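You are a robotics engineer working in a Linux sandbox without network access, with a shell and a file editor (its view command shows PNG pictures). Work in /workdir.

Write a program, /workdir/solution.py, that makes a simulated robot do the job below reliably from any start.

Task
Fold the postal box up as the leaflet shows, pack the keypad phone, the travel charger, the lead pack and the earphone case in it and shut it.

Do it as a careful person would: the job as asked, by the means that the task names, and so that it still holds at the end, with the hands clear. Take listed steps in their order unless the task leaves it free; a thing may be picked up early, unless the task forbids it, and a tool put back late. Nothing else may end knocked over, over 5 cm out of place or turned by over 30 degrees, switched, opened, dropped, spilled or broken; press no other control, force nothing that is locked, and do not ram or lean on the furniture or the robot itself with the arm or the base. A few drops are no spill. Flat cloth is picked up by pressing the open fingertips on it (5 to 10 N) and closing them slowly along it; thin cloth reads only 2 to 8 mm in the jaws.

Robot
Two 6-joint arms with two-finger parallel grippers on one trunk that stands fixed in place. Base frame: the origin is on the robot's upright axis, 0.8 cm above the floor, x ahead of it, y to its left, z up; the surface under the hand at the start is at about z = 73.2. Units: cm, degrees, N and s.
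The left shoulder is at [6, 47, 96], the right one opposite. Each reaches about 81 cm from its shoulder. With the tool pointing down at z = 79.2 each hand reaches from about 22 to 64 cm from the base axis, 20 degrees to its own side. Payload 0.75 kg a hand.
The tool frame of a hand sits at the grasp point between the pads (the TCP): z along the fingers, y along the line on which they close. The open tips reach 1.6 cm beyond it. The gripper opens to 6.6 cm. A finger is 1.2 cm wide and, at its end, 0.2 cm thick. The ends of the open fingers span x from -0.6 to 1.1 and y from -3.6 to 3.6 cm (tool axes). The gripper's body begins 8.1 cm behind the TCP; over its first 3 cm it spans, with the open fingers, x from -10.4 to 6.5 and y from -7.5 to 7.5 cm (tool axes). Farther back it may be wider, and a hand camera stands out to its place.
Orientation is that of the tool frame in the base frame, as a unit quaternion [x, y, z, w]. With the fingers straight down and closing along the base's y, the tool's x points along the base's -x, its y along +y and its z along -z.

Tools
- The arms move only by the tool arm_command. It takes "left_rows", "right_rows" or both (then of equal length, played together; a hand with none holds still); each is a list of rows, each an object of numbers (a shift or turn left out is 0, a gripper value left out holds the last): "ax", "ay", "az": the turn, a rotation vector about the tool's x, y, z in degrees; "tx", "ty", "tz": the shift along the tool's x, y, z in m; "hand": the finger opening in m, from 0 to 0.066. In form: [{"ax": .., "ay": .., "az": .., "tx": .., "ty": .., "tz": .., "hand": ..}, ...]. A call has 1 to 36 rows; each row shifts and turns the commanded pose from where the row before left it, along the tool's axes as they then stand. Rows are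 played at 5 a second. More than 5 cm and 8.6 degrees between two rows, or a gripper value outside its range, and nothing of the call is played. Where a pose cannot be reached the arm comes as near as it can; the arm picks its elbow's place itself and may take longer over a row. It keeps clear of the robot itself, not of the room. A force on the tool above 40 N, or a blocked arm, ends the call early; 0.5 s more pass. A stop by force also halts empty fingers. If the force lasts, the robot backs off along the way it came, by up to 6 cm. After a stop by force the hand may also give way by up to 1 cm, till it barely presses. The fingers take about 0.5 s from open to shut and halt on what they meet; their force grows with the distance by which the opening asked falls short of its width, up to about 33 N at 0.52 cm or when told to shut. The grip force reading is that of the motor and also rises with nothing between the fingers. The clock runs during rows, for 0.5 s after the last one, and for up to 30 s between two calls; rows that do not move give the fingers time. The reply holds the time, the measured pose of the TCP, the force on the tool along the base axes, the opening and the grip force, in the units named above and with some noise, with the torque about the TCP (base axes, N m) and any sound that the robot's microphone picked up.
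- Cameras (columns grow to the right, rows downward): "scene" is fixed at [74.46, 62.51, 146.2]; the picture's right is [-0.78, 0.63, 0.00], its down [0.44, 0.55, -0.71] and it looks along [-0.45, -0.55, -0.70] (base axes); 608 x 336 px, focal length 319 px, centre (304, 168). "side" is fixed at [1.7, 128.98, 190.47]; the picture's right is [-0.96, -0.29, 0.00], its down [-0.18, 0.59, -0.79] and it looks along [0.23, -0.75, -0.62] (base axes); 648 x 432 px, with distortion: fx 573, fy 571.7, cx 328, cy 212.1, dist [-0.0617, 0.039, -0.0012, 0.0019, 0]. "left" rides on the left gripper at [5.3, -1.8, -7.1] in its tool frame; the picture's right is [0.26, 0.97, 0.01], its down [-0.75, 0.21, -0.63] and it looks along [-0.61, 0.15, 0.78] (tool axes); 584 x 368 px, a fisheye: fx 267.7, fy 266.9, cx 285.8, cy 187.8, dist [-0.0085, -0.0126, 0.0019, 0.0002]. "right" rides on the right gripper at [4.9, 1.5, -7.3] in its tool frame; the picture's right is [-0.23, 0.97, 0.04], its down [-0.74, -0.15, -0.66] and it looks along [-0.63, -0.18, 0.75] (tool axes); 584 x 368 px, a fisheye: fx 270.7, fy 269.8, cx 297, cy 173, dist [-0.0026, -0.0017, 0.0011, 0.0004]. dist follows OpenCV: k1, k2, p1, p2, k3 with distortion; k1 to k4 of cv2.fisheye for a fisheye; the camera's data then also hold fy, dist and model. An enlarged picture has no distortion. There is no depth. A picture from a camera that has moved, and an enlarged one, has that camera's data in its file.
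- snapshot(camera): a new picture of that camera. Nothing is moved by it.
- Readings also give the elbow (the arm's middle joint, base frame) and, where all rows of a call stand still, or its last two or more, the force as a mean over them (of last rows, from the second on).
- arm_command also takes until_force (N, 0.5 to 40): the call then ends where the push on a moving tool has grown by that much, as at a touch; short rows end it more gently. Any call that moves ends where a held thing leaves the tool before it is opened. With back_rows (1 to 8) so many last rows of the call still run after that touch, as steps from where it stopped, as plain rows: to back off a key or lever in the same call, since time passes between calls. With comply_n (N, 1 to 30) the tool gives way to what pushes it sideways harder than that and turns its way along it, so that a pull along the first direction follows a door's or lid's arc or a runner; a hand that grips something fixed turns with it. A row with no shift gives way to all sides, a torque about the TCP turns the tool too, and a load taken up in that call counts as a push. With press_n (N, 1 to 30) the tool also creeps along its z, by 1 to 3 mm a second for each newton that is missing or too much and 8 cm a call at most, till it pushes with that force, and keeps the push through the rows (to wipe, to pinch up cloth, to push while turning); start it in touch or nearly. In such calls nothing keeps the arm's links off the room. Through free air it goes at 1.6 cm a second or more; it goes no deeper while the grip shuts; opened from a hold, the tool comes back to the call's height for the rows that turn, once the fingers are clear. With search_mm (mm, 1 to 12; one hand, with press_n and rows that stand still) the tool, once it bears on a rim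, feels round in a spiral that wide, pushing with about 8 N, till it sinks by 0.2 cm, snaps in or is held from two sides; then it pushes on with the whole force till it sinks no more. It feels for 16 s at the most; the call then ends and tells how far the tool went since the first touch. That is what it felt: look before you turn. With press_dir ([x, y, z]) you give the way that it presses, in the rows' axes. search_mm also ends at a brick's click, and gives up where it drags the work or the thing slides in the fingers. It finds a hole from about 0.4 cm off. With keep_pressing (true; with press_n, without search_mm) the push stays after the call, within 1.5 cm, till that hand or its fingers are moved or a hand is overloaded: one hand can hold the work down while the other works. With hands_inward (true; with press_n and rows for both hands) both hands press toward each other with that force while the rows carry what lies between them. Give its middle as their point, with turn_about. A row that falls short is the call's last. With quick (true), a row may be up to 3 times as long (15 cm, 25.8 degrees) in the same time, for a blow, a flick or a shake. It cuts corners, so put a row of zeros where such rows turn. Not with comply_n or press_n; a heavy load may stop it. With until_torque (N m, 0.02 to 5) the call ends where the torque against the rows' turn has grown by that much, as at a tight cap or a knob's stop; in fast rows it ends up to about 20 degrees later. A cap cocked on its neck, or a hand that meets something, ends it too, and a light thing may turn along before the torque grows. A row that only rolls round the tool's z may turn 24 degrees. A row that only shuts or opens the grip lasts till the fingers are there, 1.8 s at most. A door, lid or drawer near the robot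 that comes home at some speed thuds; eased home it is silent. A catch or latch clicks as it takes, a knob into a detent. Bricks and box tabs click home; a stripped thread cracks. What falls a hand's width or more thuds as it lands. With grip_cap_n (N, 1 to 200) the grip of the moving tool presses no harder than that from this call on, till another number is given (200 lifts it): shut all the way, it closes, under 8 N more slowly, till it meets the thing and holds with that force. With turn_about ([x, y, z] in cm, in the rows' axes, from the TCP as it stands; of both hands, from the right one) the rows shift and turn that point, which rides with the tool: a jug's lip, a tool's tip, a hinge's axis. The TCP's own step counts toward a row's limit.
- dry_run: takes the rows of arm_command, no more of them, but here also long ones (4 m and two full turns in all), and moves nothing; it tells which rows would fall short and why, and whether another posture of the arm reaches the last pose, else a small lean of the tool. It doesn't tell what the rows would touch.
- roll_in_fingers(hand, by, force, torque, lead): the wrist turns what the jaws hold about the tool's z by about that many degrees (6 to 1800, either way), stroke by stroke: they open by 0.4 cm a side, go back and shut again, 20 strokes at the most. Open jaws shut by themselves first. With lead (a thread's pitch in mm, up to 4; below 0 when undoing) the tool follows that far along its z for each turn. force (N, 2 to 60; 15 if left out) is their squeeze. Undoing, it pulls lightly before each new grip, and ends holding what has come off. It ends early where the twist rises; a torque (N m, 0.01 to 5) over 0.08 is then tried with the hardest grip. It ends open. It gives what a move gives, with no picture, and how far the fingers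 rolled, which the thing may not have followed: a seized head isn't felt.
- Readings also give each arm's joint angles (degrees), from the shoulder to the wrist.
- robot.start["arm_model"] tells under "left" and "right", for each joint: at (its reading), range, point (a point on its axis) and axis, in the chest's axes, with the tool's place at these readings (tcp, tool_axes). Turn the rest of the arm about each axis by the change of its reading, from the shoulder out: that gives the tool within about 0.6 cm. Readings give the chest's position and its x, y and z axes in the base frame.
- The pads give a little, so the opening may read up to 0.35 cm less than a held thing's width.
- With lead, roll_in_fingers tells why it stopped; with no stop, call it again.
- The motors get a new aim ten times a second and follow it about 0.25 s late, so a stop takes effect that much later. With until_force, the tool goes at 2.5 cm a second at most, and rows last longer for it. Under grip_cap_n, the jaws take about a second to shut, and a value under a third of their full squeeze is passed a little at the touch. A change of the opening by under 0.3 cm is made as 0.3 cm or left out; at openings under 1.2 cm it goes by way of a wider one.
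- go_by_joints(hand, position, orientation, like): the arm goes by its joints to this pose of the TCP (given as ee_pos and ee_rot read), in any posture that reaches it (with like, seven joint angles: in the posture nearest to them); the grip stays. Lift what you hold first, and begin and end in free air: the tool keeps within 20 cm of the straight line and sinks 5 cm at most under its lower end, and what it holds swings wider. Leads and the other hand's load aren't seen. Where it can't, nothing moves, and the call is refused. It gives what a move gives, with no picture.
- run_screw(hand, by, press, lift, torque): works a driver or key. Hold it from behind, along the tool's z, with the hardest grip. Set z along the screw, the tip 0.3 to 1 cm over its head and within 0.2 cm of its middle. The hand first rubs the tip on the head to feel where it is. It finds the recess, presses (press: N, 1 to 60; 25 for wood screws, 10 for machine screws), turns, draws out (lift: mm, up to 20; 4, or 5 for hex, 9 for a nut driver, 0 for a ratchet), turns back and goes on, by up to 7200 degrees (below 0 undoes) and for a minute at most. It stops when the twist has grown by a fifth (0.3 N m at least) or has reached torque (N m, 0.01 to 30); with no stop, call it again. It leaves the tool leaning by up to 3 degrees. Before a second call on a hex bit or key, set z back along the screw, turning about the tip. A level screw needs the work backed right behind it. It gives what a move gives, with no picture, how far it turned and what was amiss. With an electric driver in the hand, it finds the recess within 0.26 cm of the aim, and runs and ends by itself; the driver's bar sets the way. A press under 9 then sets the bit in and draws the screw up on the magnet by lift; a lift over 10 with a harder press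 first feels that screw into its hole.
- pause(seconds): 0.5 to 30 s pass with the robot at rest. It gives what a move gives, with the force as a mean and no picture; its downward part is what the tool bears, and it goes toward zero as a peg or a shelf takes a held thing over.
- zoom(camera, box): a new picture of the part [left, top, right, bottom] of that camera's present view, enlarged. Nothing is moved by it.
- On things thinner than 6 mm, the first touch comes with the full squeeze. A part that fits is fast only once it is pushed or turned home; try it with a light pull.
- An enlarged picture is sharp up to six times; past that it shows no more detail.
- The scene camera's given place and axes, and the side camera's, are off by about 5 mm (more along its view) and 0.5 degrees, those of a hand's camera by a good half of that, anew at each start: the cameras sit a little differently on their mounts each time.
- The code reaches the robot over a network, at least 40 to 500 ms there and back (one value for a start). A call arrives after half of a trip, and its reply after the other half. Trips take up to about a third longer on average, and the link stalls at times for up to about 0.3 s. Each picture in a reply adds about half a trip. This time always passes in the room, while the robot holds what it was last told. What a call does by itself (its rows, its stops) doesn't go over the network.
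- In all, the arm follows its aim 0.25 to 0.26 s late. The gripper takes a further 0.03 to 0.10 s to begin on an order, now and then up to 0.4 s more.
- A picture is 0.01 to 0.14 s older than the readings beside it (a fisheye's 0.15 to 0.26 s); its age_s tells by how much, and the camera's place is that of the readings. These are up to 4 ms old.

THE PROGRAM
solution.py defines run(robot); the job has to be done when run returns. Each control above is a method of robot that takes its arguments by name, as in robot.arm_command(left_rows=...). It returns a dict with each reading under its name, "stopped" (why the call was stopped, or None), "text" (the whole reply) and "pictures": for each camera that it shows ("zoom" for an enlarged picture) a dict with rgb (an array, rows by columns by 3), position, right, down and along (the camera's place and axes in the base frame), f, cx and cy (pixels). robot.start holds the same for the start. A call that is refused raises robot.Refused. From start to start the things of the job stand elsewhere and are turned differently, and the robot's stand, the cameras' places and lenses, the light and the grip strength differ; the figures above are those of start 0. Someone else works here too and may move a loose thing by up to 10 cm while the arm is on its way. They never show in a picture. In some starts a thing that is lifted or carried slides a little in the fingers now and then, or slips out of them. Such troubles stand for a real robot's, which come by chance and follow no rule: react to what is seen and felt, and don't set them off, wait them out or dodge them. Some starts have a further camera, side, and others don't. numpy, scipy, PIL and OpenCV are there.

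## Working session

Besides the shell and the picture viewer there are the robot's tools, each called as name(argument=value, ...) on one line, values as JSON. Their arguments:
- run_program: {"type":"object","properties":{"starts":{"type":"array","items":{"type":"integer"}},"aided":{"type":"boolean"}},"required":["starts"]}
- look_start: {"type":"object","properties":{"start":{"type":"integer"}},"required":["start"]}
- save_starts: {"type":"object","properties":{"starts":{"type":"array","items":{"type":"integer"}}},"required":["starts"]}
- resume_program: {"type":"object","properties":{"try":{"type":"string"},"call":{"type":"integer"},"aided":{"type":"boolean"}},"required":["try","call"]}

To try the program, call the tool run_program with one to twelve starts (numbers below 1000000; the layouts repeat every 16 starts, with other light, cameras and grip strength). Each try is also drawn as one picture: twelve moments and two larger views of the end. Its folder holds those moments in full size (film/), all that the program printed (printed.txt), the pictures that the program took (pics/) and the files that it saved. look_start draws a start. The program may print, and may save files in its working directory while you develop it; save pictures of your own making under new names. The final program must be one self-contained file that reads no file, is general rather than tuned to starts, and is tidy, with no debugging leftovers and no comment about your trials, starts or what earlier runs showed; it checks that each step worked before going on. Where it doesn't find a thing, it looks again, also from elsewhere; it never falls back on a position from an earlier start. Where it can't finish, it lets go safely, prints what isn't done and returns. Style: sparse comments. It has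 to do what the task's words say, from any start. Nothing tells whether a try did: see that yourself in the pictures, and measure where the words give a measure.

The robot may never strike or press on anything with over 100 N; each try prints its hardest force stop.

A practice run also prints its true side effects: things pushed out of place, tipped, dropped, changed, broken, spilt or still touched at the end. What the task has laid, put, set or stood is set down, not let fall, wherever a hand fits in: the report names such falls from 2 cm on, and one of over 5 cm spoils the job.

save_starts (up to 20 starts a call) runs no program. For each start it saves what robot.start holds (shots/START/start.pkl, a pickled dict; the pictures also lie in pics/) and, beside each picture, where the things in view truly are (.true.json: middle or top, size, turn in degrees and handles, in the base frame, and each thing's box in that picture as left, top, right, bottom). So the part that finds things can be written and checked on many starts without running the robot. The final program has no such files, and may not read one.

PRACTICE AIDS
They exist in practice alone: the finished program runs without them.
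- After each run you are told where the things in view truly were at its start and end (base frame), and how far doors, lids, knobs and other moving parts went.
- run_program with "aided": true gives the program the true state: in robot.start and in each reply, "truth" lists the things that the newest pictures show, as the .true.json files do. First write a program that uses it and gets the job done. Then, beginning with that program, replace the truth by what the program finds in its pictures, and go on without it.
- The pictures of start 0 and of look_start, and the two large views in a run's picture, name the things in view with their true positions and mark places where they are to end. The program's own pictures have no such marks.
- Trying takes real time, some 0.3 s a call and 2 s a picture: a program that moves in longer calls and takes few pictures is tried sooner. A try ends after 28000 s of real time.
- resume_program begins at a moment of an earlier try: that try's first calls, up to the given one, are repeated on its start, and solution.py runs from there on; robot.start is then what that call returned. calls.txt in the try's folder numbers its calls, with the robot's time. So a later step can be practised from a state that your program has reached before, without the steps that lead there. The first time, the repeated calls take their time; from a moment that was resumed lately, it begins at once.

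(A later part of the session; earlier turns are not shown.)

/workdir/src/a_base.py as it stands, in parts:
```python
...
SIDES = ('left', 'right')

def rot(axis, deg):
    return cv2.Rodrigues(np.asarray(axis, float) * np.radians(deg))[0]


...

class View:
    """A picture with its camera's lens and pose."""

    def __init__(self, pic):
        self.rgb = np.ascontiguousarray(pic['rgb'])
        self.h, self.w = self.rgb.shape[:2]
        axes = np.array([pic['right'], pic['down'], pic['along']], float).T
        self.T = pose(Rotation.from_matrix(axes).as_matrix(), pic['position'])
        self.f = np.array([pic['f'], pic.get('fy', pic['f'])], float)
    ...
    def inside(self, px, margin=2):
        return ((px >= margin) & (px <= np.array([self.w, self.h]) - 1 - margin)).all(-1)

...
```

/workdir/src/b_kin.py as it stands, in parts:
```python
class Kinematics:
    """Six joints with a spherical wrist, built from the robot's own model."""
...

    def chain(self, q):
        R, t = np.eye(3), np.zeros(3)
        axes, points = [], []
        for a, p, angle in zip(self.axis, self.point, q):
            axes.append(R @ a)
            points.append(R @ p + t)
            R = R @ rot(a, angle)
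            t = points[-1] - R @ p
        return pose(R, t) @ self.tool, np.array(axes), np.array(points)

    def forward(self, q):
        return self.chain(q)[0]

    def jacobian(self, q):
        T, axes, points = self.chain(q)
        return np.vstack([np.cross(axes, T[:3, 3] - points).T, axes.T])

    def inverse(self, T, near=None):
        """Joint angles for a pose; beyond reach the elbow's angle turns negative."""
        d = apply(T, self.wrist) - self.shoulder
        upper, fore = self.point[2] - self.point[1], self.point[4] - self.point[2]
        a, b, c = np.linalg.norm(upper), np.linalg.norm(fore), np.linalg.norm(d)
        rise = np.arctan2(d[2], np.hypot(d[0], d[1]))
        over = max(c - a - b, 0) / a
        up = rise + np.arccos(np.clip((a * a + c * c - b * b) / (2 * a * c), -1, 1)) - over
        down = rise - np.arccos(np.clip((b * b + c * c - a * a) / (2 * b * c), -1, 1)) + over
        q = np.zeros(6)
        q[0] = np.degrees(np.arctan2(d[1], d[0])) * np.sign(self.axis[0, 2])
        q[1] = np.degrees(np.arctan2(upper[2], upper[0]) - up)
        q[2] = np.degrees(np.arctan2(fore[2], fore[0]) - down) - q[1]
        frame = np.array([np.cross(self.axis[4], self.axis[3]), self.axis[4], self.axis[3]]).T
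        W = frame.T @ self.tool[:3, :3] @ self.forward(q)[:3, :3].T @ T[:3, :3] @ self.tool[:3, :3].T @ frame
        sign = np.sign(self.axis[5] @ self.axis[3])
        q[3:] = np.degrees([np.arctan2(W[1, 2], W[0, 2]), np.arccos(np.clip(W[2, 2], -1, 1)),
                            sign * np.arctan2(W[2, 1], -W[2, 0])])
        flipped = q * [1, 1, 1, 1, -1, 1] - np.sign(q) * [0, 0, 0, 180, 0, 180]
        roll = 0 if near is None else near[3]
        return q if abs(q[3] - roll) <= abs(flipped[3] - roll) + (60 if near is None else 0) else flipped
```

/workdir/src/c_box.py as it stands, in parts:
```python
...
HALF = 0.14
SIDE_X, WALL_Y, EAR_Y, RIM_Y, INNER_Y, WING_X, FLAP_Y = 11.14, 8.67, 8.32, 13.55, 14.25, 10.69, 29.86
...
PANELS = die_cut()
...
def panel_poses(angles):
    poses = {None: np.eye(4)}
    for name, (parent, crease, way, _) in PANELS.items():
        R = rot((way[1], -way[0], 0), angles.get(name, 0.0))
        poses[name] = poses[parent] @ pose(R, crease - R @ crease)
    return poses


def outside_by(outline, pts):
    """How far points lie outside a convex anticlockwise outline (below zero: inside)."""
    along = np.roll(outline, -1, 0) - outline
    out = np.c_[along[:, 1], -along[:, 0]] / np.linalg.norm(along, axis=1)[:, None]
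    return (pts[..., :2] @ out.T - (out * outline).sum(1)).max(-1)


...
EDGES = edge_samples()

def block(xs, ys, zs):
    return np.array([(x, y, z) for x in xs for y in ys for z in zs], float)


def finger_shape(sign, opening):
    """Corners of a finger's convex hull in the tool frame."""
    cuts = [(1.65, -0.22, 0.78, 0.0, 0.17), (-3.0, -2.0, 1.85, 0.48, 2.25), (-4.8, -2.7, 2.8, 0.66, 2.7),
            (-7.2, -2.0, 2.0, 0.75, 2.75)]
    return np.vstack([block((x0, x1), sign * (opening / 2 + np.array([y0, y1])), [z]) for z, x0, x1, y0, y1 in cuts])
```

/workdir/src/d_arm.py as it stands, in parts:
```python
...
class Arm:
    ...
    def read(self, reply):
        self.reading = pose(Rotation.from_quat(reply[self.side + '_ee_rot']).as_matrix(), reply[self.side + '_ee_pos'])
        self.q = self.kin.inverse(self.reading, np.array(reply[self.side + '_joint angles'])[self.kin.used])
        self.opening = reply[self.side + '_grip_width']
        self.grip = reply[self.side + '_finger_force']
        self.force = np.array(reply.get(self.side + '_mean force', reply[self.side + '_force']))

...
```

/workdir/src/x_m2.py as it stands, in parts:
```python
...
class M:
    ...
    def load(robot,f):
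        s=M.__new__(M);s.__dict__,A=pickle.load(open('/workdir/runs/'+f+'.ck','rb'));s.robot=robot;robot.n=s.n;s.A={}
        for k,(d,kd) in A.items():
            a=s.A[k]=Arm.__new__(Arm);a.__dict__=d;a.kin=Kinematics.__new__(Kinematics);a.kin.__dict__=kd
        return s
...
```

run_program(starts=[12], aided=true)

```text
start 12: the program ran to its end; ended at 204 s after 98 calls; force stops 0; side effects: none; picture: runs/025_start12/film.png
truly, at the start (base frame, cm): postal box middle [42.2, -2.1, 73.6], turned -176.0 degrees; keypad phone middle [43.6, 25.2, 74.2], turned 86.0 degrees; postal box inside top [42.2, -2.2, 73.7], turned -176.0 degrees; travel charger middle [47.7, -45.6, 74.5], turned 55.0 degrees; lead pack middle [63.3, 21.8, 74.5], turned -115.0 degrees; earphone case middle [59.1, -34.2, 74.4], turned -70.0 degrees; postal box lid middle [43.5, -23.7, 73.6], turned to 0.0 degrees (shut 90.0, open 0.0); postal box right lid wing middle [31.0, -24.8, 73.6], turned to 0.0 degrees (shut 90.0, open 0.0); postal box back wall middle [42.9, -13.2, 73.6], turned to -0.0 degrees (shut 90.0, open 0.0); postal box lid flap middle [44.2, -33.9, 73.6], turned to 0.0 degrees (shut 90.0, open 0.0); postal box right back ear middle [29.3, -13.9, 73.6], turned to 0.0 degrees (shut 90.0, open 0.0); postal box left lid wing middle [56.1, -23.3, 73.6], turned to 0.0 degrees (shut 90.0, open 0.0); postal box left back ear middle [56.5, -12.3, 73.6], turned to 0.0 degrees (shut 90.0, open 0.0); postal box right side middle [28.6, -2.9, 73.6], turned to 0.0 degrees (shut 90.0, open 0.0); postal box right front ear middle [27.9, 8.3, 73.6], turned to -0.0 degrees (shut 90.0, open 0.0); postal box wall top middle [41.3, 11.8, 73.6], turned to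 -0.0 degrees (shut 90.0, open 0.0)
truly, at the end (base frame, cm): postal box middle [41.6, -6.3, 73.6], turned -177.0 degrees; keypad phone middle [43.6, 25.2, 74.2], turned 86.0 degrees; postal box inside top [41.7, -6.4, 73.7], turned -177.0 degrees; travel charger middle [47.7, -45.6, 74.5], turned 55.0 degrees; lead pack middle [63.3, 21.8, 74.5], turned -115.0 degrees; earphone case middle [59.5, -35.0, 74.4], turned -63.0 degrees; postal box lid flap middle [43.4, -38.1, 73.6], turned to 0.1 degrees (shut 90.0, open 0.0); postal box lid middle [42.9, -27.9, 73.6], turned to 0.0 degrees (shut 90.0, open 0.0); postal box right lid wing middle [30.3, -29.0, 73.6], turned to 0.1 degrees (shut 90.0, open 0.0); postal box left lid wing middle [55.5, -27.6, 73.6], turned to 0.1 degrees (shut 90.0, open 0.0); postal box back wall middle [42.3, -17.4, 73.6], turned to -0.0 degrees (shut 90.0, open 0.0); postal box right back ear middle [28.7, -18.1, 73.6], turned to 0.0 degrees (shut 90.0, open 0.0); postal box right front ear middle [27.4, 4.2, 73.6], turned to 0.0 degrees (shut 90.0, open 0.0); postal box inner wall middle [40.7, 10.4, 73.6], turned to 0.0 degrees (shut 90.0, open 0.0); postal box left back ear middle [55.8, -16.5, 73.6], turned to 0.0 degrees (shut 90.0, open 0.0); postal box wall top middle [40.9, 7.6, 73.6], turned to 0.0 degrees (shut 90.0, open 0.0)
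truly, parts that move: postal box lid turns from 90 (shut) to 0 (open) degrees: 0 at the start, 0 to 0 on the way, 0 at the end; postal box right lid wing turns from 90 (shut) to 0 (open) degrees: 0 at the start, 0 to 0.1 on the way, 0.1 at the end; postal box back wall turns from 90 (shut) to 0 (open) degrees: -0 at the start, -0 to -0 on the way, -0 at the end; postal box lid flap turns from 90 (shut) to 0 (open) degrees: 0 at the start, 0 to 3.2 on the way, 0.1 at the end; postal box right back ear turns from 90 (shut) to 0 (open) degrees: 0 at the start, 0 to 0 on the way, 0 at the end; postal box left lid wing turns from 90 (shut) to 0 (open) degrees: 0 at the start, 0 to 0.1 on the way, 0.1 at the end; postal box left back ear turns from 90 (shut) to 0 (open) degrees: 0 at the start, 0 to 0 on the way, 0 at the end; postal box right side turns from 90 (shut) to 0 (open) degrees: 0 at the start, 0 to 0 on the way, 0 at the end
] edge [ 4.22 -0.08] 5.92 6.5 flap=2 |[42.0, -3.4, 73.6] -176.0 0
 piv [-1.48  0.19] edge [0.6  1.12] 2.29 0.3  |[42.0, -4.1, 73.6] -176.0 0
["right joints allow a turn about the tool's z of: [120.0, -220.0]"]
free  |[42.0, -4.2, 73.6] -176.0 0
('flap', 8, 14, 0, 0, 0, 2, 6.6) piv [-1.75  0.06] edge [ 4.28 -0.18] 6.03 5.8  |[42.0, -4.3, 73.6] -176.0 0
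 piv [-1.75  0.1 ] edge [ 4.25 -0.03] 6.0 5.4 flap=2 |[42.0, -4.3, 73.6] -176.0 0
 piv [-0.72  0.46] edge [0.7  1.12] 1.57 0.0 flap=1 |[41.9, -4.9, 73.6] -176.0 0
["right joints allow a turn about the tool's z of: [120.0, -220.0]"]
free flap=1 |[41.9, -4.9, 73.6] -176.0 0
('flap', 8, 14, 4, 1, 0, 2, 6.6) piv [-1.87  0.08] edge [ 4.5  -0.21] 6.38 5.2 flap=1 |[41.9, -5.0, 73.6] -176.0 0
 piv [-1.07  0.11] edge [ 4.2  -0.14] 5.28 3.1  |[42.1, -3.8, 73.6] -177.0 0
 piv [-0.88  0.19] edge [0.75 0.87] 1.77 0.0  |[41.9, -4.1, 73.6] -177.0 0
["right joints allow a turn about the tool's z of: [120.0, -220.0]"]
free  |[41.9, -4.2, 73.6] -177.0 0
('flap', 8, 14, 0, 1, 0, 2, 5.1) piv [-0.15  0.05] edge [ 4.22 -0.22] 4.38 6.6  |[41.8, -4.4, 73.6] -177.0 0
 piv [-0.08  0.1 ] edge [ 4.2  -0.09] 4.29 4.1 flap=1 |[41.8, -4.4, 73.6] -177.0 0
 piv [0.12 0.17] edge [1.48 0.76] 1.48 0.1  |[41.9, -4.7, 73.6] -177.0 0
["right joints allow a turn about the tool's z of: [120.0, -220.0]"]
free  |[41.8, -4.9, 73.6] -177.0 0
('flap', 8, 14, 0, 1, 1, 2, 6.6) piv [-1.84  0.07] edge [ 4.24 -0.21] 6.09 7.2  |[41.8, -5.1, 73.6] -177.0 0
 piv [-1.86  0.09] edge [ 4.23 -0.1 ] 6.09 7.4 flap=1 |[41.8, -5.1, 73.6] -177.0 0
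 piv [-1.75  0.15] edge [3.31 2.46] 5.57 0.1 flap=1 |[41.8, -5.1, 73.6] -177.0 0
["right joints allow a turn about the tool's z of: [120.0, -220.0]"]
free flap=1 |[41.8, -5.1, 73.6] -177.0 0
('flap', 8, 14, 0, 1, 0, 5, 6.6) piv [-1.72  0.06] edge [ 4.24 -0.22] 5.97 8.7 flap=1 |[41.8, -5.3, 73.6] -177.0 0
 piv [-1.71  0.09] edge [ 4.2  -0.05] 5.92 7.7 flap=3 |[41.8, -5.3, 73.6] -177.0 0
 piv [-1.58  0.14] edge [1.76 1.48] 3.6 0.1  |[41.7, -5.5, 73.6] -177.0 0
["right joints allow a turn about the tool's z of: [120.0, -220.0]"]
free  |[41.7, -5.7, 73.6] -176.0 0
('flap', 14, 22, 4, 1, 0, 2, 6.6) piv [-1.74  0.04] edge [ 4.25 -0.2 ] 6.0 11.4  |[41.6, -5.8, 73.6] -176.0 0
 piv [-1.78  0.08] edge [ 4.18 -0.1 ] 5.97 12.7 flap=1 |[41.8, -5.7, 73.6] -177.0 0
 piv [-1.55  0.14] edge [-1.55  0.14] 0.0 0.2  |[41.7, -6.2, 73.6] -177.0 0
["right joints allow a turn about the tool's z of: [120.0, -220.0]"]
free  |[41.6, -6.3, 73.6] -177.0 0
```

```bash
cd /workdir && cat > /tmp/t.py <<'E'
for f in ('a_base','b_kin','c_box','x_dev'): exec(open(f'src/{f}.py').read())
d=pickle.load(open('shots/12/start.pkl','rb'))
for s in SIDES:
    k=Kinematics(d,s);print(np.c_[k.axis,k.point,k.limits]);print(k.tool,k.wrist)
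for s in (0,3,4,9):
    d=pickle.load(open(f'shots/{s}/start.pkl','rb'));print(d['chest position'],d['left_ee_pos'],d['right_ee_pos'])
L=pickle.load(open('runs/016_start12/log.pkl','rb'))
print(L[3][2]['text']);print([k for k in L[3][2]])
L=pickle.load(open('runs/015_start12/log.pkl','rb'))
print([t for t in L[-1][2]['truth'] if t['name']=='leaflet'],[t['name'] for t in L[0][2]['truth']])
E
python3 /tmp/t.py
```

```text
[[ 0.00000000e+00  0.00000000e+00 -1.00000000e+00  6.00530000e+00
   4.70206000e+01  9.12100000e+01 -1.75000000e+02  1.75000000e+02]
 [-1.61376072e-04  9.99999987e-01  0.00000000e+00  6.00530000e+00
   4.70206000e+01  9.60200000e+01 -1.04000000e+02  7.00000000e+01]
 [-1.61376072e-04  9.99999987e-01 -9.25673538e-18  1.19587955e+01
   4.70239618e+01  1.26014367e+02  2.00000000e+00  1.78000000e+02]
 [-8.00715947e-05 -5.46281746e-06 -9.99999997e-01  1.19532107e+01
   4.70235319e+01  1.46024517e+02 -1.75000000e+02  1.75000000e+02]
 [-1.29861886e-04  9.99999992e-01  7.41797399e-06  1.19594008e+01
   4.70239956e+01  1.56017597e+02 -1.05000000e+02  1.26000000e+02]
 [-9.93873221e-05 -2.05672180e-05 -9.99999995e-01  1.19613561e+01
   4.70257952e+01  1.66490510e+02 -1.75000000e+02  1.75000000e+02]]
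[[ 9.99999450e-01  7.51910040e-04 -7.37582356e-04  1.19535195e+01]
 [-7.51913567e-04  9.99999722e-01 -4.50143430e-06  4.70269239e+01]
 [ 7.37578884e-04  5.05622824e-06  9.99999728e-01  1.75993043e+02]
 [ 0.00000000e+00  0.00000000e+00  0.00000000e+00  1.00000000e+00]] [-8.84997215e-03 -3.02491015e-03 -1.99754444e+01]
[[ 0.00000000e+00  0.00000000e+00  1.00000000e+00  6.01470000e+00
  -4.69794000e+01  9.12200000e+01 -1.75000000e+02  1.75000000e+02]
 [-1.87637443e-04  9.99999982e-01  0.00000000e+00  6.01470000e+00
  -4.69794000e+01  9.60200000e+01 -1.04000000e+02  7.00000000e+01]
 [-1.87637443e-04  9.99999982e-01 -2.62126078e-17  1.19702251e+01
  -4.69821985e+01  1.26021390e+02  2.00000000e+00  1.78000000e+02]
 [ 3.60903106e-05  3.58166331e-05  9.99999999e-01  1.19775047e+01
  -4.69762612e+01  1.46018770e+02 -1.75000000e+02  1.75000000e+02]
 [-1.63884217e-04  9.99999986e-01  3.02517144e-05  1.19705789e+01
  -4.69763089e+01  1.56019518e+02 -1.05000000e+02  1.26000000e+02]
 [ 1.48509841e-04 -7.59069775e-05  9.99999986e-01  1.19677548e+01
  -4.69819243e+01  1.66491870e+02 -1.75000000e+02  1.75000000e+02]]
[[ 9.99999405e-01 -8.56172008e-04 -6.83315361e-04  1.19600526e+01]
 [ 8.56120113e-04  9.99999636e-01 -7.62375394e-05 -4.69858290e+01]
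 [ 6.83380555e-04  7.56523720e-05  9.99999764e-01  1.75993971e+02]
 [ 0.00000000e+00  0.00000000e+00  0.00000000e+00  1.00000000e+00]] [-3.11572525e-03  8.00006097e-03 -1.99744565e+01]
[-0.01, -0.0, 96.01] [34.76, 6.31, 102.43] [38.72, -24.88, 96.18]
[0.0, 0.01, 96.01] [26.12, 12.5, 107.15] [33.57, -10.67, 99.96]
[0.02, 0.0, 96.0] [28.04, 7.26, 104.7] [36.08, -20.87, 100.77]
[-0.0, -0.01, 96.0] [33.54, 11.08, 104.43] [31.41, -16.21, 106.08]
clock: 25.6
left_ee_pos: [55.03, 5.78, 75.6]
left_ee_rot: [0.658, 0.689, -0.214, 0.214]
left_force: [1.4, -5.4, 22.5]
left_mean force: [1.81, -5.82, 22.86]
left_moment: [-0.44, 0.81, 0.47]
left_grip_width: 5.92
left_finger_force: 9.5
left_joint angles: [31.4, 63.9, 0.0, 49.5, 37.7, 52.3, -75.8]
left_elbow: [31.2, 31.61, 103.88]
right_ee_pos: [39.32, -21.74, 98.27]
right_ee_rot: [-0.003, 1.0, -0.006, -0.007]
right_force: [2.0, 0.4, 0.9]
right_mean force: [2.04, 1.03, 1.17]
right_moment: [0.01, 0.15, 0.03]
right_grip_width: 6.61
right_finger_force: 0.0
right_joint angles: [37.2, 13.3, 0.0, 87.4, -0.1, 80.4, 36.8]
right_elbow: [16.09, -39.29, 123.8]
left joints allow a turn about the tool's z of: [90.0, -250.0]
chest position: [-0.03, -0.0, 96.02]
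chest axes: [[1.0, 0.0, 0.0004], [0.0, 1.0, 0.0002], [-0.0004, -0.0002, 1.0]]
['stopped', 'text', 'clock', 'left_ee_pos', 'left_ee_rot', 'left_force', 'left_mean force', 'left_moment', 'left_grip_width', 'left_finger_force', 'left_joint angles', 'left_elbow', 'right_ee_pos', 'right_ee_rot', 'right_force', 'right_mean force', 'right_moment', 'right_grip_width', 'right_finger_force', 'right_joint angles', 'right_elbow', "left joints allow a turn about the tool's z of", 'chest position', 'chest axes', 'truth', 'pictures']
[{'name': 'leaflet', 'centre': [77.2, -8.5, 86.7], 'size': [42.0, 19.3, 26.5], 'yaw': -90.0, 'tilt': 0, 'foot_top_z': [73.4, 100.0]}] ['postal box', 'keypad phone', 'postal box inside', 'travel charger', 'lead pack', 'earphone case', 'postal box lid', 'postal box right lid wing', 'postal box back wall', 'postal box lid flap', 'postal box right back ear', 'postal box left lid wing', 'postal box left back ear', 'postal box right side', 'postal box right front ear', 'postal box wall top']
```

```bash
cd /workdir && mkdir -p old && cp -r src old/src1 && cp /tmp/*.py old/ && python3 - <<'E'
s=open('src/a_base.py').read()
a=s.index('def rot(');b=s.index('class View')
s=s[:a].rstrip()+'''
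DOWN = np.diag([-1.0, 1, -1])


def vec(*parts):
    return np.stack(np.broadcast_arrays(*parts), -1).astype(float)


def norm(v):
    return np.linalg.norm(v, axis=-1)


def unit(v):
    return v / norm(v)[..., None]


def rot(axis, deg):
    x, y, z = axis
    K = np.array([[0, -z, y], [z, 0, -x], [-y, x, 0]], float)
    a = np.radians(deg)[..., None, None]
    return np.eye(3) + np.sin(a) * K + (1 - np.cos(a)) * (K @ K)


def rotvec(R):
    return Rotation.from_matrix(R).as_rotvec()


def pose(R=np.eye(3), p=(0, 0, 0)):
    T = np.zeros(np.broadcast_shapes(np.shape(R)[:-2], np.shape(p)[:-1]) + (4, 4))
    T[..., :3, :3], T[..., :3, 3], T[..., 3, 3] = R, p, 1
    return T


def shift(x=0, y=0, z=0):
    return pose(p=vec(x, y, z))


def turn(axis, deg):
    return pose(rot(axis, deg))


def twist(v):
    return pose(cv2.Rodrigues(np.array(v[3:6], float))[0], v[:3])


def inv(T):
    R = T[..., :3, :3].swapaxes(-1, -2)
    return pose(R, -(R @ T[..., :3, 3:])[..., 0])


def apply(T, pts):
    pts = np.asarray(pts, float)
    return pts @ T[..., :3, :3].swapaxes(-1, -2) + (T[..., None, :3, 3] if pts.ndim > 1 else T[..., :3, 3])


def blend(A, B, t):
    part = cv2.Rodrigues(t * rotvec(A[:3, :3].T @ B[:3, :3]))[0]
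    return pose(A[:3, :3] @ part, A[:3, 3] + t * (B[:3, 3] - A[:3, 3]))


def gap(A, B):
    return norm(B[:3, 3] - A[:3, 3]), np.degrees(norm(rotvec(A[:3, :3].T @ B[:3, :3])))


def heading(T):
    return np.degrees(np.arctan2(T[..., 1, 0], T[..., 0, 0]))


def wrap(deg, period=360):
    return (deg + period / 2) % period - period / 2


def sin(deg):
    return np.sin(np.radians(deg))


def cos(deg):
    return np.cos(np.radians(deg))


def short_of(value, least):
    return np.maximum(least - value, 0)


'''+s[b:]
open('src/a_base.py','w').write(s)
s=open('src/b_kin.py').read()
a=s.index('    def chain')
s=s[:a]+'''    def chain(self, q):
        R, t = np.eye(3), np.zeros(np.shape(q)[:-1] + (3,))
        axes, points = [], []
        for i, (a, p) in enumerate(zip(self.axis, self.point)):
            points.append(R @ p + t)
            R = R @ rot(a, q[..., i])
            axes.append(R @ a)
            t = points[-1] - R @ p
        return pose(R, t) @ self.tool, np.stack(axes, -2), np.stack(points, -2)

    def forward(self, q):
        return self.chain(q)[0]

    def jacobian(self, q):
        T, axes, points = self.chain(q)
        return np.vstack([np.cross(axes, T[:3, 3] - points).T, axes.T])

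    def inverse(self, T):
        """Joint angles for poses; beyond reach the elbow's angle turns negative."""
        d = apply(T, self.wrist) - self.shoulder
        upper, fore = self.point[2] - self.point[1], self.point[4] - self.point[2]
        a, b, c = norm(upper), norm(fore), norm(d)
        rise = np.arcsin(d[..., 2] / c)
        over = np.maximum(c - a - b, 0) / a
        up = rise + np.arccos(np.clip((a * a + c * c - b * b) / (2 * a * c), -1, 1)) - over
        down = rise - np.arccos(np.clip((b * b + c * c - a * a) / (2 * b * c), -1, 1)) + over
        q = np.zeros(np.shape(c) + (6,))
        q[..., 0] = np.degrees(np.arctan2(d[..., 1], d[..., 0])) * np.sign(self.axis[0, 2])
        q[..., 1] = np.degrees(np.arctan2(upper[2], upper[0]) - up)
        q[..., 2] = np.degrees(np.arctan2(fore[2], fore[0]) - down) - q[..., 1]
        frame = self.tool[:3, :3].T @ np.array([np.cross(self.axis[4], self.axis[3]), self.axis[4], self.axis[3]]).T
        W = frame.T @ (inv(self.forward(q)) @ T)[..., :3, :3] @ frame
        sign = np.sign(self.axis[5] @ self.axis[3])
        q[..., 3:] = np.degrees(vec(np.arctan2(W[..., 1, 2], W[..., 0, 2]), np.arccos(np.clip(W[..., 2, 2], -1, 1)),
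                                    sign * np.arctan2(W[..., 2, 1], -W[..., 2, 0])))
        return q
'''
open('src/b_kin.py','w').write(s)
E
cat > /tmp/t.py <<'E'
for f in ('a_base','b_kin','c_box','x_dev'): exec(open(f'src/{f}.py').read())
import time
d=pickle.load(open('shots/12/start.pkl','rb'))
for s in SIDES:
    k=Kinematics(d,s)
    q=np.random.uniform([0,-20,20,-120,10,-170],[80,60,130,120,120,170],(2000,6))
    t=time.time();T=k.forward(q);r=k.inverse(T);print(time.time()-t,np.abs(r-q).max(0),np.abs(k.forward(r)-T).max())
    t=time.time();k.inverse(T[0]);print(time.time()-t)
E
python3 /tmp/t.py
```

```text
0.006699085235595703 [1.79787581e+02 2.81903459e+00 4.94054711e-02 1.85691661e+02
 1.08508097e+01 1.43735013e+01] 0.019116487572873098
0.00036907196044921875
0.00568699836730957 [180.19642223   2.83545337   0.19680963 189.29884118  12.39797622
  38.66936719] 0.030229386867631547
0.00023889541625976562
```

```bash
cd /workdir && ls src old runs | head -60 && python3 /tmp/t.py && sed -n 1,30p src/a_base.py && ls /tmp/*.py
```

```text
old:
cal.py
cal2.py
cal3.py
cal4.py
cal5.py
calv.py
e1.py
e10.py
e11.py
e12.py
e13.py
e2.py
e3.py
e4.py
e5.py
e6.py
e7.py
e8.py
e9.py
kp.py
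lib1.py
ortho.py
r.py
src1
t.py

runs:
002_start0
003_start6
005_start6
006_start12
006_start6
007_start12
008_start12
009_start12
010_start12
011_start12
012_start12
013_start12
014_start12
015_start12
016_start12
017_start12
018_start12
019_start12
020_start12
021_start12
022_start12
023_start12
024_start12
025_start12

src:
a_base.py
b_kin.py
c_box.py
d_arm.py
x_dev.py
x_m.py
0.009688615798950195 [1.79862343e+02 5.49279094e+00 6.45626967e-02 1.86900703e+02
 2.65312684e+00 1.26479528e+01] 0.018397464837043742
0.0004177093505859375
0.006532192230224609 [180.11989787   3.95662756   0.20881007 183.59220805  12.10427079
   9.52486921] 0.030037329676957825
0.00034332275390625
import numpy as np
import cv2
from scipy.ndimage import map_coordinates
from scipy.optimize import least_squares
from scipy.spatial.transform import Rotation

X, Y, Z = np.eye(3)
SIDES = ('left', 'right')
DOWN = np.diag([-1.0, 1, -1])


def vec(*parts):
    return np.stack(np.broadcast_arrays(*parts), -1).astype(float)


def norm(v):
    return np.linalg.norm(v, axis=-1)


def unit(v):
    return v / norm(v)[..., None]


def rot(axis, deg):
    x, y, z = axis
    K = np.array([[0, -z, y], [z, 0, -x], [-y, x, 0]], float)
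    a = np.radians(deg)[..., None, None]
    return np.eye(3) + np.sin(a) * K + (1 - np.cos(a)) * (K @ K)


/tmp/cal.py
/tmp/cal2.py
/tmp/cal3.py
/tmp/cal4.py
/tmp/cal5.py
/tmp/calv.py
/tmp/e1.py
/tmp/e10.py
/tmp/e11.py
/tmp/e12.py
/tmp/e13.py
/tmp/e2.py
/tmp/e3.py
/tmp/e4.py
/tmp/e5.py
/tmp/e6.py
/tmp/e7.py
/tmp/e8.py
/tmp/e9.py
/tmp/kp.py
/tmp/lib1.py
/tmp/ortho.py
/tmp/r.py
/tmp/t.py
```

```bash
cd /workdir && python3 - <<'E'
s=open('src/a_base.py').read()
s=s.replace("import numpy as np\nimport cv2\n","from collections import namedtuple\nfrom types import SimpleNamespace\n\nimport cv2\nimport numpy as np\n")
s=s.replace('''class View:''','''def block(xs, ys, zs):
    return np.array([(x, y, z) for x in xs for y in ys for z in zs], float)


def rectangle(x0, x1, y0, y1):
    return np.array([(x0, y0), (x1, y0), (x1, y1), (x0, y1)], float)


def prism(outline, low, high):
    """A convex solid as its bounding planes, from an anticlockwise outline."""
    along = np.roll(outline, -1, 0) - outline
    out = unit(vec(along[:, 1], -along[:, 0], 0))
    planes = [[*n, -n[:2] @ p] for n, p in zip(out, outline)] + [[0, 0, 1, -high], [0, 0, -1, low]]
    return np.array(planes + planes[-1:] * (10 - len(planes)))


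def distance(solids, pts):
    if not len(solids):
        return np.full(pts.shape[:-1], 99.0)
    planes = np.asarray(solids, np.float32).swapaxes(0, 1)
    flat = np.ones((4, pts[..., 0].size), np.float32)
    flat[:3] = pts.reshape(-1, 3).T
    return (planes.reshape(-1, 4) @ flat).reshape(10, len(solids), -1).max(0).min(0).reshape(pts.shape[:-1])


class Failed(Exception):
    pass


class View:''')
open('src/a_base.py','w').write(s)
s=open('src/c_box.py').read()
s=s[:s.index('def block(')].rstrip()+'''
SLABS = {name: prism(panel[3], -HALF, HALF) for name, panel in PANELS.items() if not name.startswith('tab')}
LENGTH = {name: float(((outline - crease[:2]) @ way[:2]).max()) for name, (_, crease, way, outline) in PANELS.items()}


class Box:
    """Where the box lies and how far each crease is folded."""

    def __init__(self, place):
        self.place = place
        self.angles = dict.fromkeys(PANELS, 0.0)

    def panels(self, bent=None):
        return panel_poses({**self.angles, **(bent or {})})

    def crease(self, name, bent=None):
        """A crease's frame: x along it from its middle, y where the flat panel points, z to its inside."""
        parent, point, way, outline = PANELS[name]
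        along = np.cross(way, Z)
        span = (outline - point[:2]) @ along[:2]
        return self.panels(bent)[parent] @ pose(np.array([along, way, Z]).T, point + along * (span.max() + span.min()) / 2)

    def solids(self, bent=None, lift=np.eye(4)):
        poses = self.panels(bent)
        return [slab @ inv(lift @ poses[name]) for name, slab in SLABS.items()]

    def corners(self, bent=None):
        poses = self.panels(bent)
        return np.vstack([apply(poses[name], vec(*PANELS[name][3].T, 0)) for name in SLABS])
'''
open('src/c_box.py','w').write(s)
E
cat > src/d_arm.py <<'E'


TIP_Z, WIDE = 1.65, 6.6
FINGER_CUTS = np.array([(TIP_Z, -0.22, 0.78, 0.0, 0.17), (-3.0, -2.0, 1.85, 0.48, 2.25), (-4.8, -2.7, 2.8, 0.66, 2.7),
                        (-7.2, -2.0, 2.0, 0.75, 2.75)])


def finger_points():
    rows = []
    for z in (TIP_Z, 0.9, 0.1, -0.9, -1.9, -3.0, -4.0, -4.8, -6.0, -7.2):
        x0, x1, y0, y1 = (np.interp(-z, -FINGER_CUTS[:, 0], column) for column in FINGER_CUTS.T[1:])
        rows.append(block((x0, x1), (y0, y1), [z]))
    return np.vstack(rows)


FINGER = finger_points()
HOUSINGS = [block((-1.85, 1.85), np.linspace(-7.5, 7.5, 7), (-7.2, -10)),
            block((-11, -8, -5, -2), (-2.7, 0, 2.7), (-9.5, -14)),
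            block((3.5, 6.5), (-3.3, 0, 3.3), (-7, -9.5)),
            block((-3.5, 3.5), (-3.5, 3.5), (-11, -14, -17, -20, -23))]
HAND_BALLS = np.array([(0, y, -8.6, 2.3) for y in (-6, -3, 0, 3, 6)] + [(-8.3, 0, -11.8, 3.7), (-4, 0, -11.8, 3.5),
                      (4.7, 0, -8.3, 3.0), (0, 0, -12, 4.2), (0, 0, -16, 4.2)])
FINGER_BALLS = np.array([(0.3, 0.3, 0.9, 0.9), (0.1, 0.9, -1.3, 1.6), (0, 1.6, -4.5, 2.6)])


def fingers(opening):
    one = FINGER + (0, opening / 2, 0)
    return [one, one * (1, -1, 1)]


def wrench(force, lever=np.zeros(3), torque=np.zeros(3)):
    return np.r_[force, np.cross(lever, force) + torque]


class Arm:
    """One arm: maps between its readings and the true tool pose, and makes up for its soft joints."""

    FRICTION = np.array([0.25, 0.58, 0.3, 0.15, 0.08, 0.33])
    STIFFNESS = np.array([43, 265, 227, 10, 37, 10.4]) * 100
    EASY = np.array([(-40, 115), (-45, 62), (34, 150), (-120, 120), (16, 112), (-163, 163)], float)

    def __init__(self, start, side):
        self.side, self.sign = side, 1 if side == 'left' else -1
        self.kin = Kinematics(start, side)
        self.errors = np.zeros(18)
        self.read(start)
        self.camera = inv(self.reading) @ View(start['pictures'][side]).T
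        self.asked = self.opening
        self.engaged = False
        self.restart()

    def read(self, reply):
        self.reading = pose(Rotation.from_quat(reply[self.side + '_ee_rot']).as_matrix(), reply[self.side + '_ee_pos'])
        self.q = self.kin.inverse(self.reading)
        self.opening = reply[self.side + '_grip_width']
        self.grip = reply[self.side + '_finger_force']
        self.force = np.array(reply.get(self.side + '_mean force', reply[self.side + '_force']))

    def restart(self):
        self.command, self.aim = self.reading, self.q
        self.push = self.way = self.strain = self.bias = np.zeros(6)

    def mount(self, errors=None):
        errors = self.errors if errors is None else errors
        return pose(p=self.kin.shoulder) @ twist(errors[:6]) @ pose(p=-self.kin.shoulder)

    def true_pose(self, q, errors=None):
        errors = self.errors if errors is None else errors
        return self.mount(errors) @ self.kin.forward(q + errors[6:12])

    def camera_pose(self, q, errors=None):
        errors = self.errors if errors is None else errors
        return self.true_pose(q, errors) @ self.camera @ twist(errors[12:])

    def joints(self, T):
        return self.kin.inverse(inv(self.mount()) @ T) - self.errors[6:12]

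    @property
    def pose(self):
        return self.true_pose(self.q)

    @property
    def goal(self):
        return self.true_pose(self.aim)

    def awkward(self, q):
        return 0.15 * (short_of(q, self.EASY[:, 0]) + short_of(self.EASY[:, 1], q)).sum(-1)

    def balls(self, q, opening):
        T, _, joints = self.kin.chain(q + self.errors[6:12])
        one = FINGER_BALLS + (0, opening / 2, 0, 0)
        hand = np.vstack([one, one * (1, -1, 1, 1), HAND_BALLS])
        t = np.linspace(0, 1, 7)[:, None]
        links = [joints[..., a:a + 1, :] * (1 - t) + joints[..., b:b + 1, :] * t for a, b in ((4, 2), (2, 1))]
        centres = np.concatenate([apply(T, hand[:, :3])] + links, -2)
        return apply(self.mount(), centres), np.r_[hand[:, 3], [4.0] * 7, [5.5] * 7]

    def give(self, q, push):
        return np.degrees(self.kin.jacobian(q).T @ push / self.STIFFNESS)

    def rows(self, q, push, opening):
        strain = self.give(q, push)
        self.way = np.clip(self.way + (q - self.aim) / 0.08 + (strain - self.strain) / 0.4, -1, 1)
        T = self.kin.forward(q + strain + self.way * self.FRICTION + self.bias)
        far, wide = gap(self.command, T)
        count, start, rows = int(max(far / 4.6, wide / 8.2)) + 1, self.command, []
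        for i in range(count):
            end = blend(start, T, (i + 1) / count)
            step, self.command = inv(self.command) @ end, end
            values = [*step[:3, 3] / 100, *np.degrees(rotvec(step[:3, :3]))]
            rows.append(dict(zip(('tx', 'ty', 'tz', 'ax', 'ay', 'az'), map(float, values))))
        self.command, self.aim, self.push, self.strain = T, q, push, strain
        if opening is not None:
            self.asked = min(max(float(opening), 0.0), WIDE)
            rows[-1]['hand'] = round(self.asked / 100, 5)
        return rows
E
cat > src/e_rig.py <<'E'


PLATFORM = prism(rectangle(-40, 17, -90, 90), 77.5, 83.3)
Stage = namedtuple('Stage', 'hands bent lift', defaults=(None, np.eye(4)))


class Rig:
    """Both arms, what stands around them, and the moves that they can make."""

    def __init__(self, robot):
        self.robot = robot
        self.arms = [Arm(robot.start, side) for side in SIDES]
        self.reply = robot.start
        self.random = np.random.default_rng(1)
        self.box = None
        self.table = 76.0
        self.top = rectangle(30, 60, -50, 50)
        self.fixtures = []
        self.items = {}
        self.heard = ''

    def other(self, arm):
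        return self.arms[1 - self.arms.index(arm)]

    def send(self, tracks, rest=0, **options):
        """Plays each arm's list of (joints, push, opening)."""
        rows = {arm.side + '_rows': [row for step in track for row in arm.rows(*step)] for arm, track in tracks.items()}
        count = max(map(len, rows.values())) + rest
        for i in range(0, count, 36):
            self.reply = self.robot.arm_command(
                **{key: (value + [{'tx': 0.0}] * count)[i:min(i + 36, count)] for key, value in rows.items()}, **options)
            self.heard += ' '.join(line for line in self.reply['text'].split('\n') if 'click' in line)
            for arm in self.arms:
                arm.read(self.reply)
            if self.reply['stopped'] or 'short by' in self.reply['text']:
                for arm in tracks:
                    arm.restart()
                raise Failed('a move ended early: ' + (self.reply['stopped'] or 'out of reach'))

    def track(self, arm, poses, push=None, opening=None, step=1.5, angle=5.0):
        """Straight pieces through the poses; push and opening are one value or one for each pose."""
        poses = np.reshape(poses, (-1, 4, 4))
        pushes = np.broadcast_to(arm.push if push is None else push, (len(poses), 6))
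        openings = np.broadcast_to(opening, len(poses))
        here, load, track = arm.goal, arm.push, []
        for there, new, width in zip(poses, pushes, openings):
            far, wide = gap(here, there)
            count = int(max(far / step, wide / angle, np.abs(arm.give(arm.aim, new - load)).max() / 1.5)) + 1
            for t in np.arange(1, count + 1) / count:
                track.append((arm.joints(blend(here, there, t)), load + t * (new - load), width))
            here, load = there, new
        return track

    def move(self, arm, poses, push=None, opening=None, step=1.5, angle=5.0, **options):
        self.send({arm: self.track(arm, poses, push, opening, step, angle)}, **options)

    def jaws(self, arm, opening, rest=1, **options):
        self.send({arm: [(arm.aim, arm.push, opening)]}, rest, **options)

    def settle(self, arm, within=0.12, tries=2):
        for _ in range(tries):
            far, wide = gap(arm.pose, arm.goal)
            if far < within and wide < 4 * within:
                break
            arm.bias = arm.bias + 0.8 * np.clip(arm.aim - arm.q, -1.5, 1.5)
            self.send({arm: [(arm.aim, arm.push, None)]})

    def things(self, but=None):
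        return [item.solid for item in self.items.values() if item is not but]

    def hand_cost(self, arm, T, opening, panels, frame=np.eye(4), room=-0.15, but=None):
        """How far a hand's pose is from easy reach and free room; the fingers may come within room."""
        q = arm.joints(T)
        shape = np.vstack(fingers(opening) + HOUSINGS)
        margin = np.clip(room + 0.2 * (-0.5 - shape[:, 2]), room, max(room, 1.0))
        pts = apply(T, shape)
        low = pts[..., 2].reshape(-1, len(shape)).min(0) < self.table + 13
        cost = arm.awkward(q) + short_of(pts[..., 2] - self.table, margin).max(-1)
        cost += short_of(distance([PLATFORM], pts[..., low, :]), 1.8).max(-1, initial=0)
        cost += short_of(distance(self.things(but), pts[..., low, :]), 0.6).max(-1, initial=0)
        cost += short_of(distance(self.fixtures, pts), 1.8).max(-1)
        cost += 2 * short_of(distance(panels, apply(inv(frame) @ T, shape)), margin).max(-1)
        return cost, q

    @staticmethod
    def crowding(first, second):
        apart = norm(first[0][..., :, None, :] - second[0][..., None, :, :]) - first[1][:, None] - second[1]
        return short_of(apart, 2.0).max((-1, -2))

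    def place_cost(self, place, stages, rests):
        cost = 0
        for lift in {id(stage.lift): stage.lift for stage in stages}.values():
            pts = apply(place @ lift, self.box.corners())
            cost = np.maximum(cost, short_of(distance(self.fixtures + [PLATFORM], pts), 1.5).max(-1))
        loose = [item.solid for item in self.items.values() if not item.packed]
        if loose:
            poses = self.box.panels()
            rim = np.array([apply(poses[name], p) for name, p in zip(EDGES[0][::5], EDGES[1][::5])])
            cost = cost + short_of(distance(loose, apply(place, rim)), 0.5).max(-1)
        feet = np.vstack([block((-SIDE_X, SIDE_X), (-WALL_Y, WALL_Y), [0]), *rests])
        return cost + short_of(-outside_by(self.top, apply(place, feet)), 1.0).max(-1)

    def stages_cost(self, stages, place):
        cost, last = 0, {}
        for stage in stages:
            panels, balls = self.box.solids(stage.bent, stage.lift), {}
            for arm, (T, opening) in stage.hands.items():
                more, q = self.hand_cost(arm, place @ T, opening, panels, place)
                cost = np.maximum(cost, more) + 0.1 * more + 0.1 * short_of(150, np.abs(q - last.get(arm, q)).max(-1))
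                balls[arm], last[arm] = arm.balls(q, opening), q
            balls = [balls.get(arm) or arm.balls(arm.aim, arm.opening) for arm in self.arms if arm in balls or arm.engaged]
            if len(balls) == 2:
                cost = cost + 0.5 * self.crowding(*balls)
        return cost

    def search(self, cost_of, ranges, rounds=7, size=90):
        """The cheapest values; a range is (low, liked, high) or a pair of choices."""
        low, high = (np.array([r[i] for r in ranges.values()], float) for i in (0, -1))
        free = np.array([len(r) == 3 for r in ranges.values()])
        liked = np.array([r[-2] for r in ranges.values()], float)
        batch = np.vstack([self.random.uniform(low, high, (size, len(low))),
                           liked + (high - low) * np.where(free, 0.15, 3) * self.random.normal(size=(size, len(low)))])
        kept = np.zeros((0, len(low) + 2))
        for spread in 0.16 * 0.7 ** np.arange(rounds):
            batch = np.where(free, np.clip(batch, low, high), np.where(abs(batch - low) < abs(batch - high), low, high))
            fault = cost_of(SimpleNamespace(**dict(zip(ranges, batch.T))))
            dislike = (free * ((batch - liked) / (high - low)) ** 2).sum(1)
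            kept = np.vstack([kept, np.c_[fault + 0.5 * dislike, fault, batch]])
            kept = kept[np.argsort(kept[:, 0])[:10]]
            parents = kept[self.random.integers(0, 10, size), 2:]
            batch = parents + (high - low) * np.where(free, spread, 0.4) * self.random.normal(size=parents.shape)
        return SimpleNamespace(**dict(zip(ranges, kept[0, 2:])), fault=kept[0, 1], score=kept[0, 0])

    def route_cost(self, arm, corners, opening, but):
        t = np.linspace(0, 1, 13)[1:, None]
        q = np.concatenate([a[..., None, :] * (1 - t) + b[..., None, :] * t for a, b in zip(corners, corners[1:])], -2)
        panels = self.box.solids(None, self.box.place) if self.box else []
        other = self.other(arm)
        cost = self.hand_cost(arm, arm.true_pose(q), opening, panels, room=1.5, but=but)[0] - arm.awkward(q)
        cost = cost + self.crowding(arm.balls(q, opening), other.balls(other.aim, other.opening))
        return cost.sum(-1)

    def route(self, arm, goal, opening, but):
        fault = self.route_cost(arm, [arm.aim, goal], opening, but)
        if fault < 0.05:
            return [goal], 0
        T = arm.true_pose(arm.aim + self.random.uniform(0, 1, (40, 1)) * (goal - arm.aim))
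        via = arm.joints(pose(p=self.random.uniform((-10, -12, 0), (8, 12, 18), (40, 3))) @ T)
        faults = self.route_cost(arm, np.broadcast_arrays(arm.aim, via, goal), opening, but) + arm.awkward(via)
        best = np.argmin(faults + 0.002 * (norm(via - arm.aim) + norm(via - goal)))
        return ([via[best], goal], faults[best]) if faults[best] < fault else ([goal], fault)

    def travel(self, arm, T, opening=None, but=None, pace=1.0):
        """Goes through free air to a pose."""
        goal, width = arm.joints(T), arm.opening if opening is None else opening
        corners, fault = self.route(arm, goal, width, but)
        other = self.other(arm)
        if fault > 0.05 and not other.engaged and gap(other.goal, self.home(other))[0] > 2 and gap(T, self.home(arm))[0] > 2:
            self.park(other)
            corners, fault = self.route(arm, goal, width, but)
        track = []
        for a, b in zip([arm.aim] + corners, corners):
            poses = arm.kin.forward(np.linspace(a, b, 9))
            far, wide = np.max([gap(A, B) for A, B in zip(poses, poses[1:])], 0) * 8
            count = int(max(far / 4.0, wide / 7.5, np.abs(b - a).max() / 10) / pace) + 2
            steps = np.minimum(np.minimum(np.arange(count), np.arange(count)[::-1]) + 1, 2)
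            track += [(a + (b - a) * t, np.zeros(6), opening) for t in np.cumsum(steps) / steps.sum()]
        self.send({arm: track})

    def home(self, arm):
        return pose(rot(Z, -30 * arm.sign) @ DOWN, (32, 36 * arm.sign, 95))

    def park(self, arm):
        self.travel(arm, self.home(arm))
E
```

```text
(no output)
```

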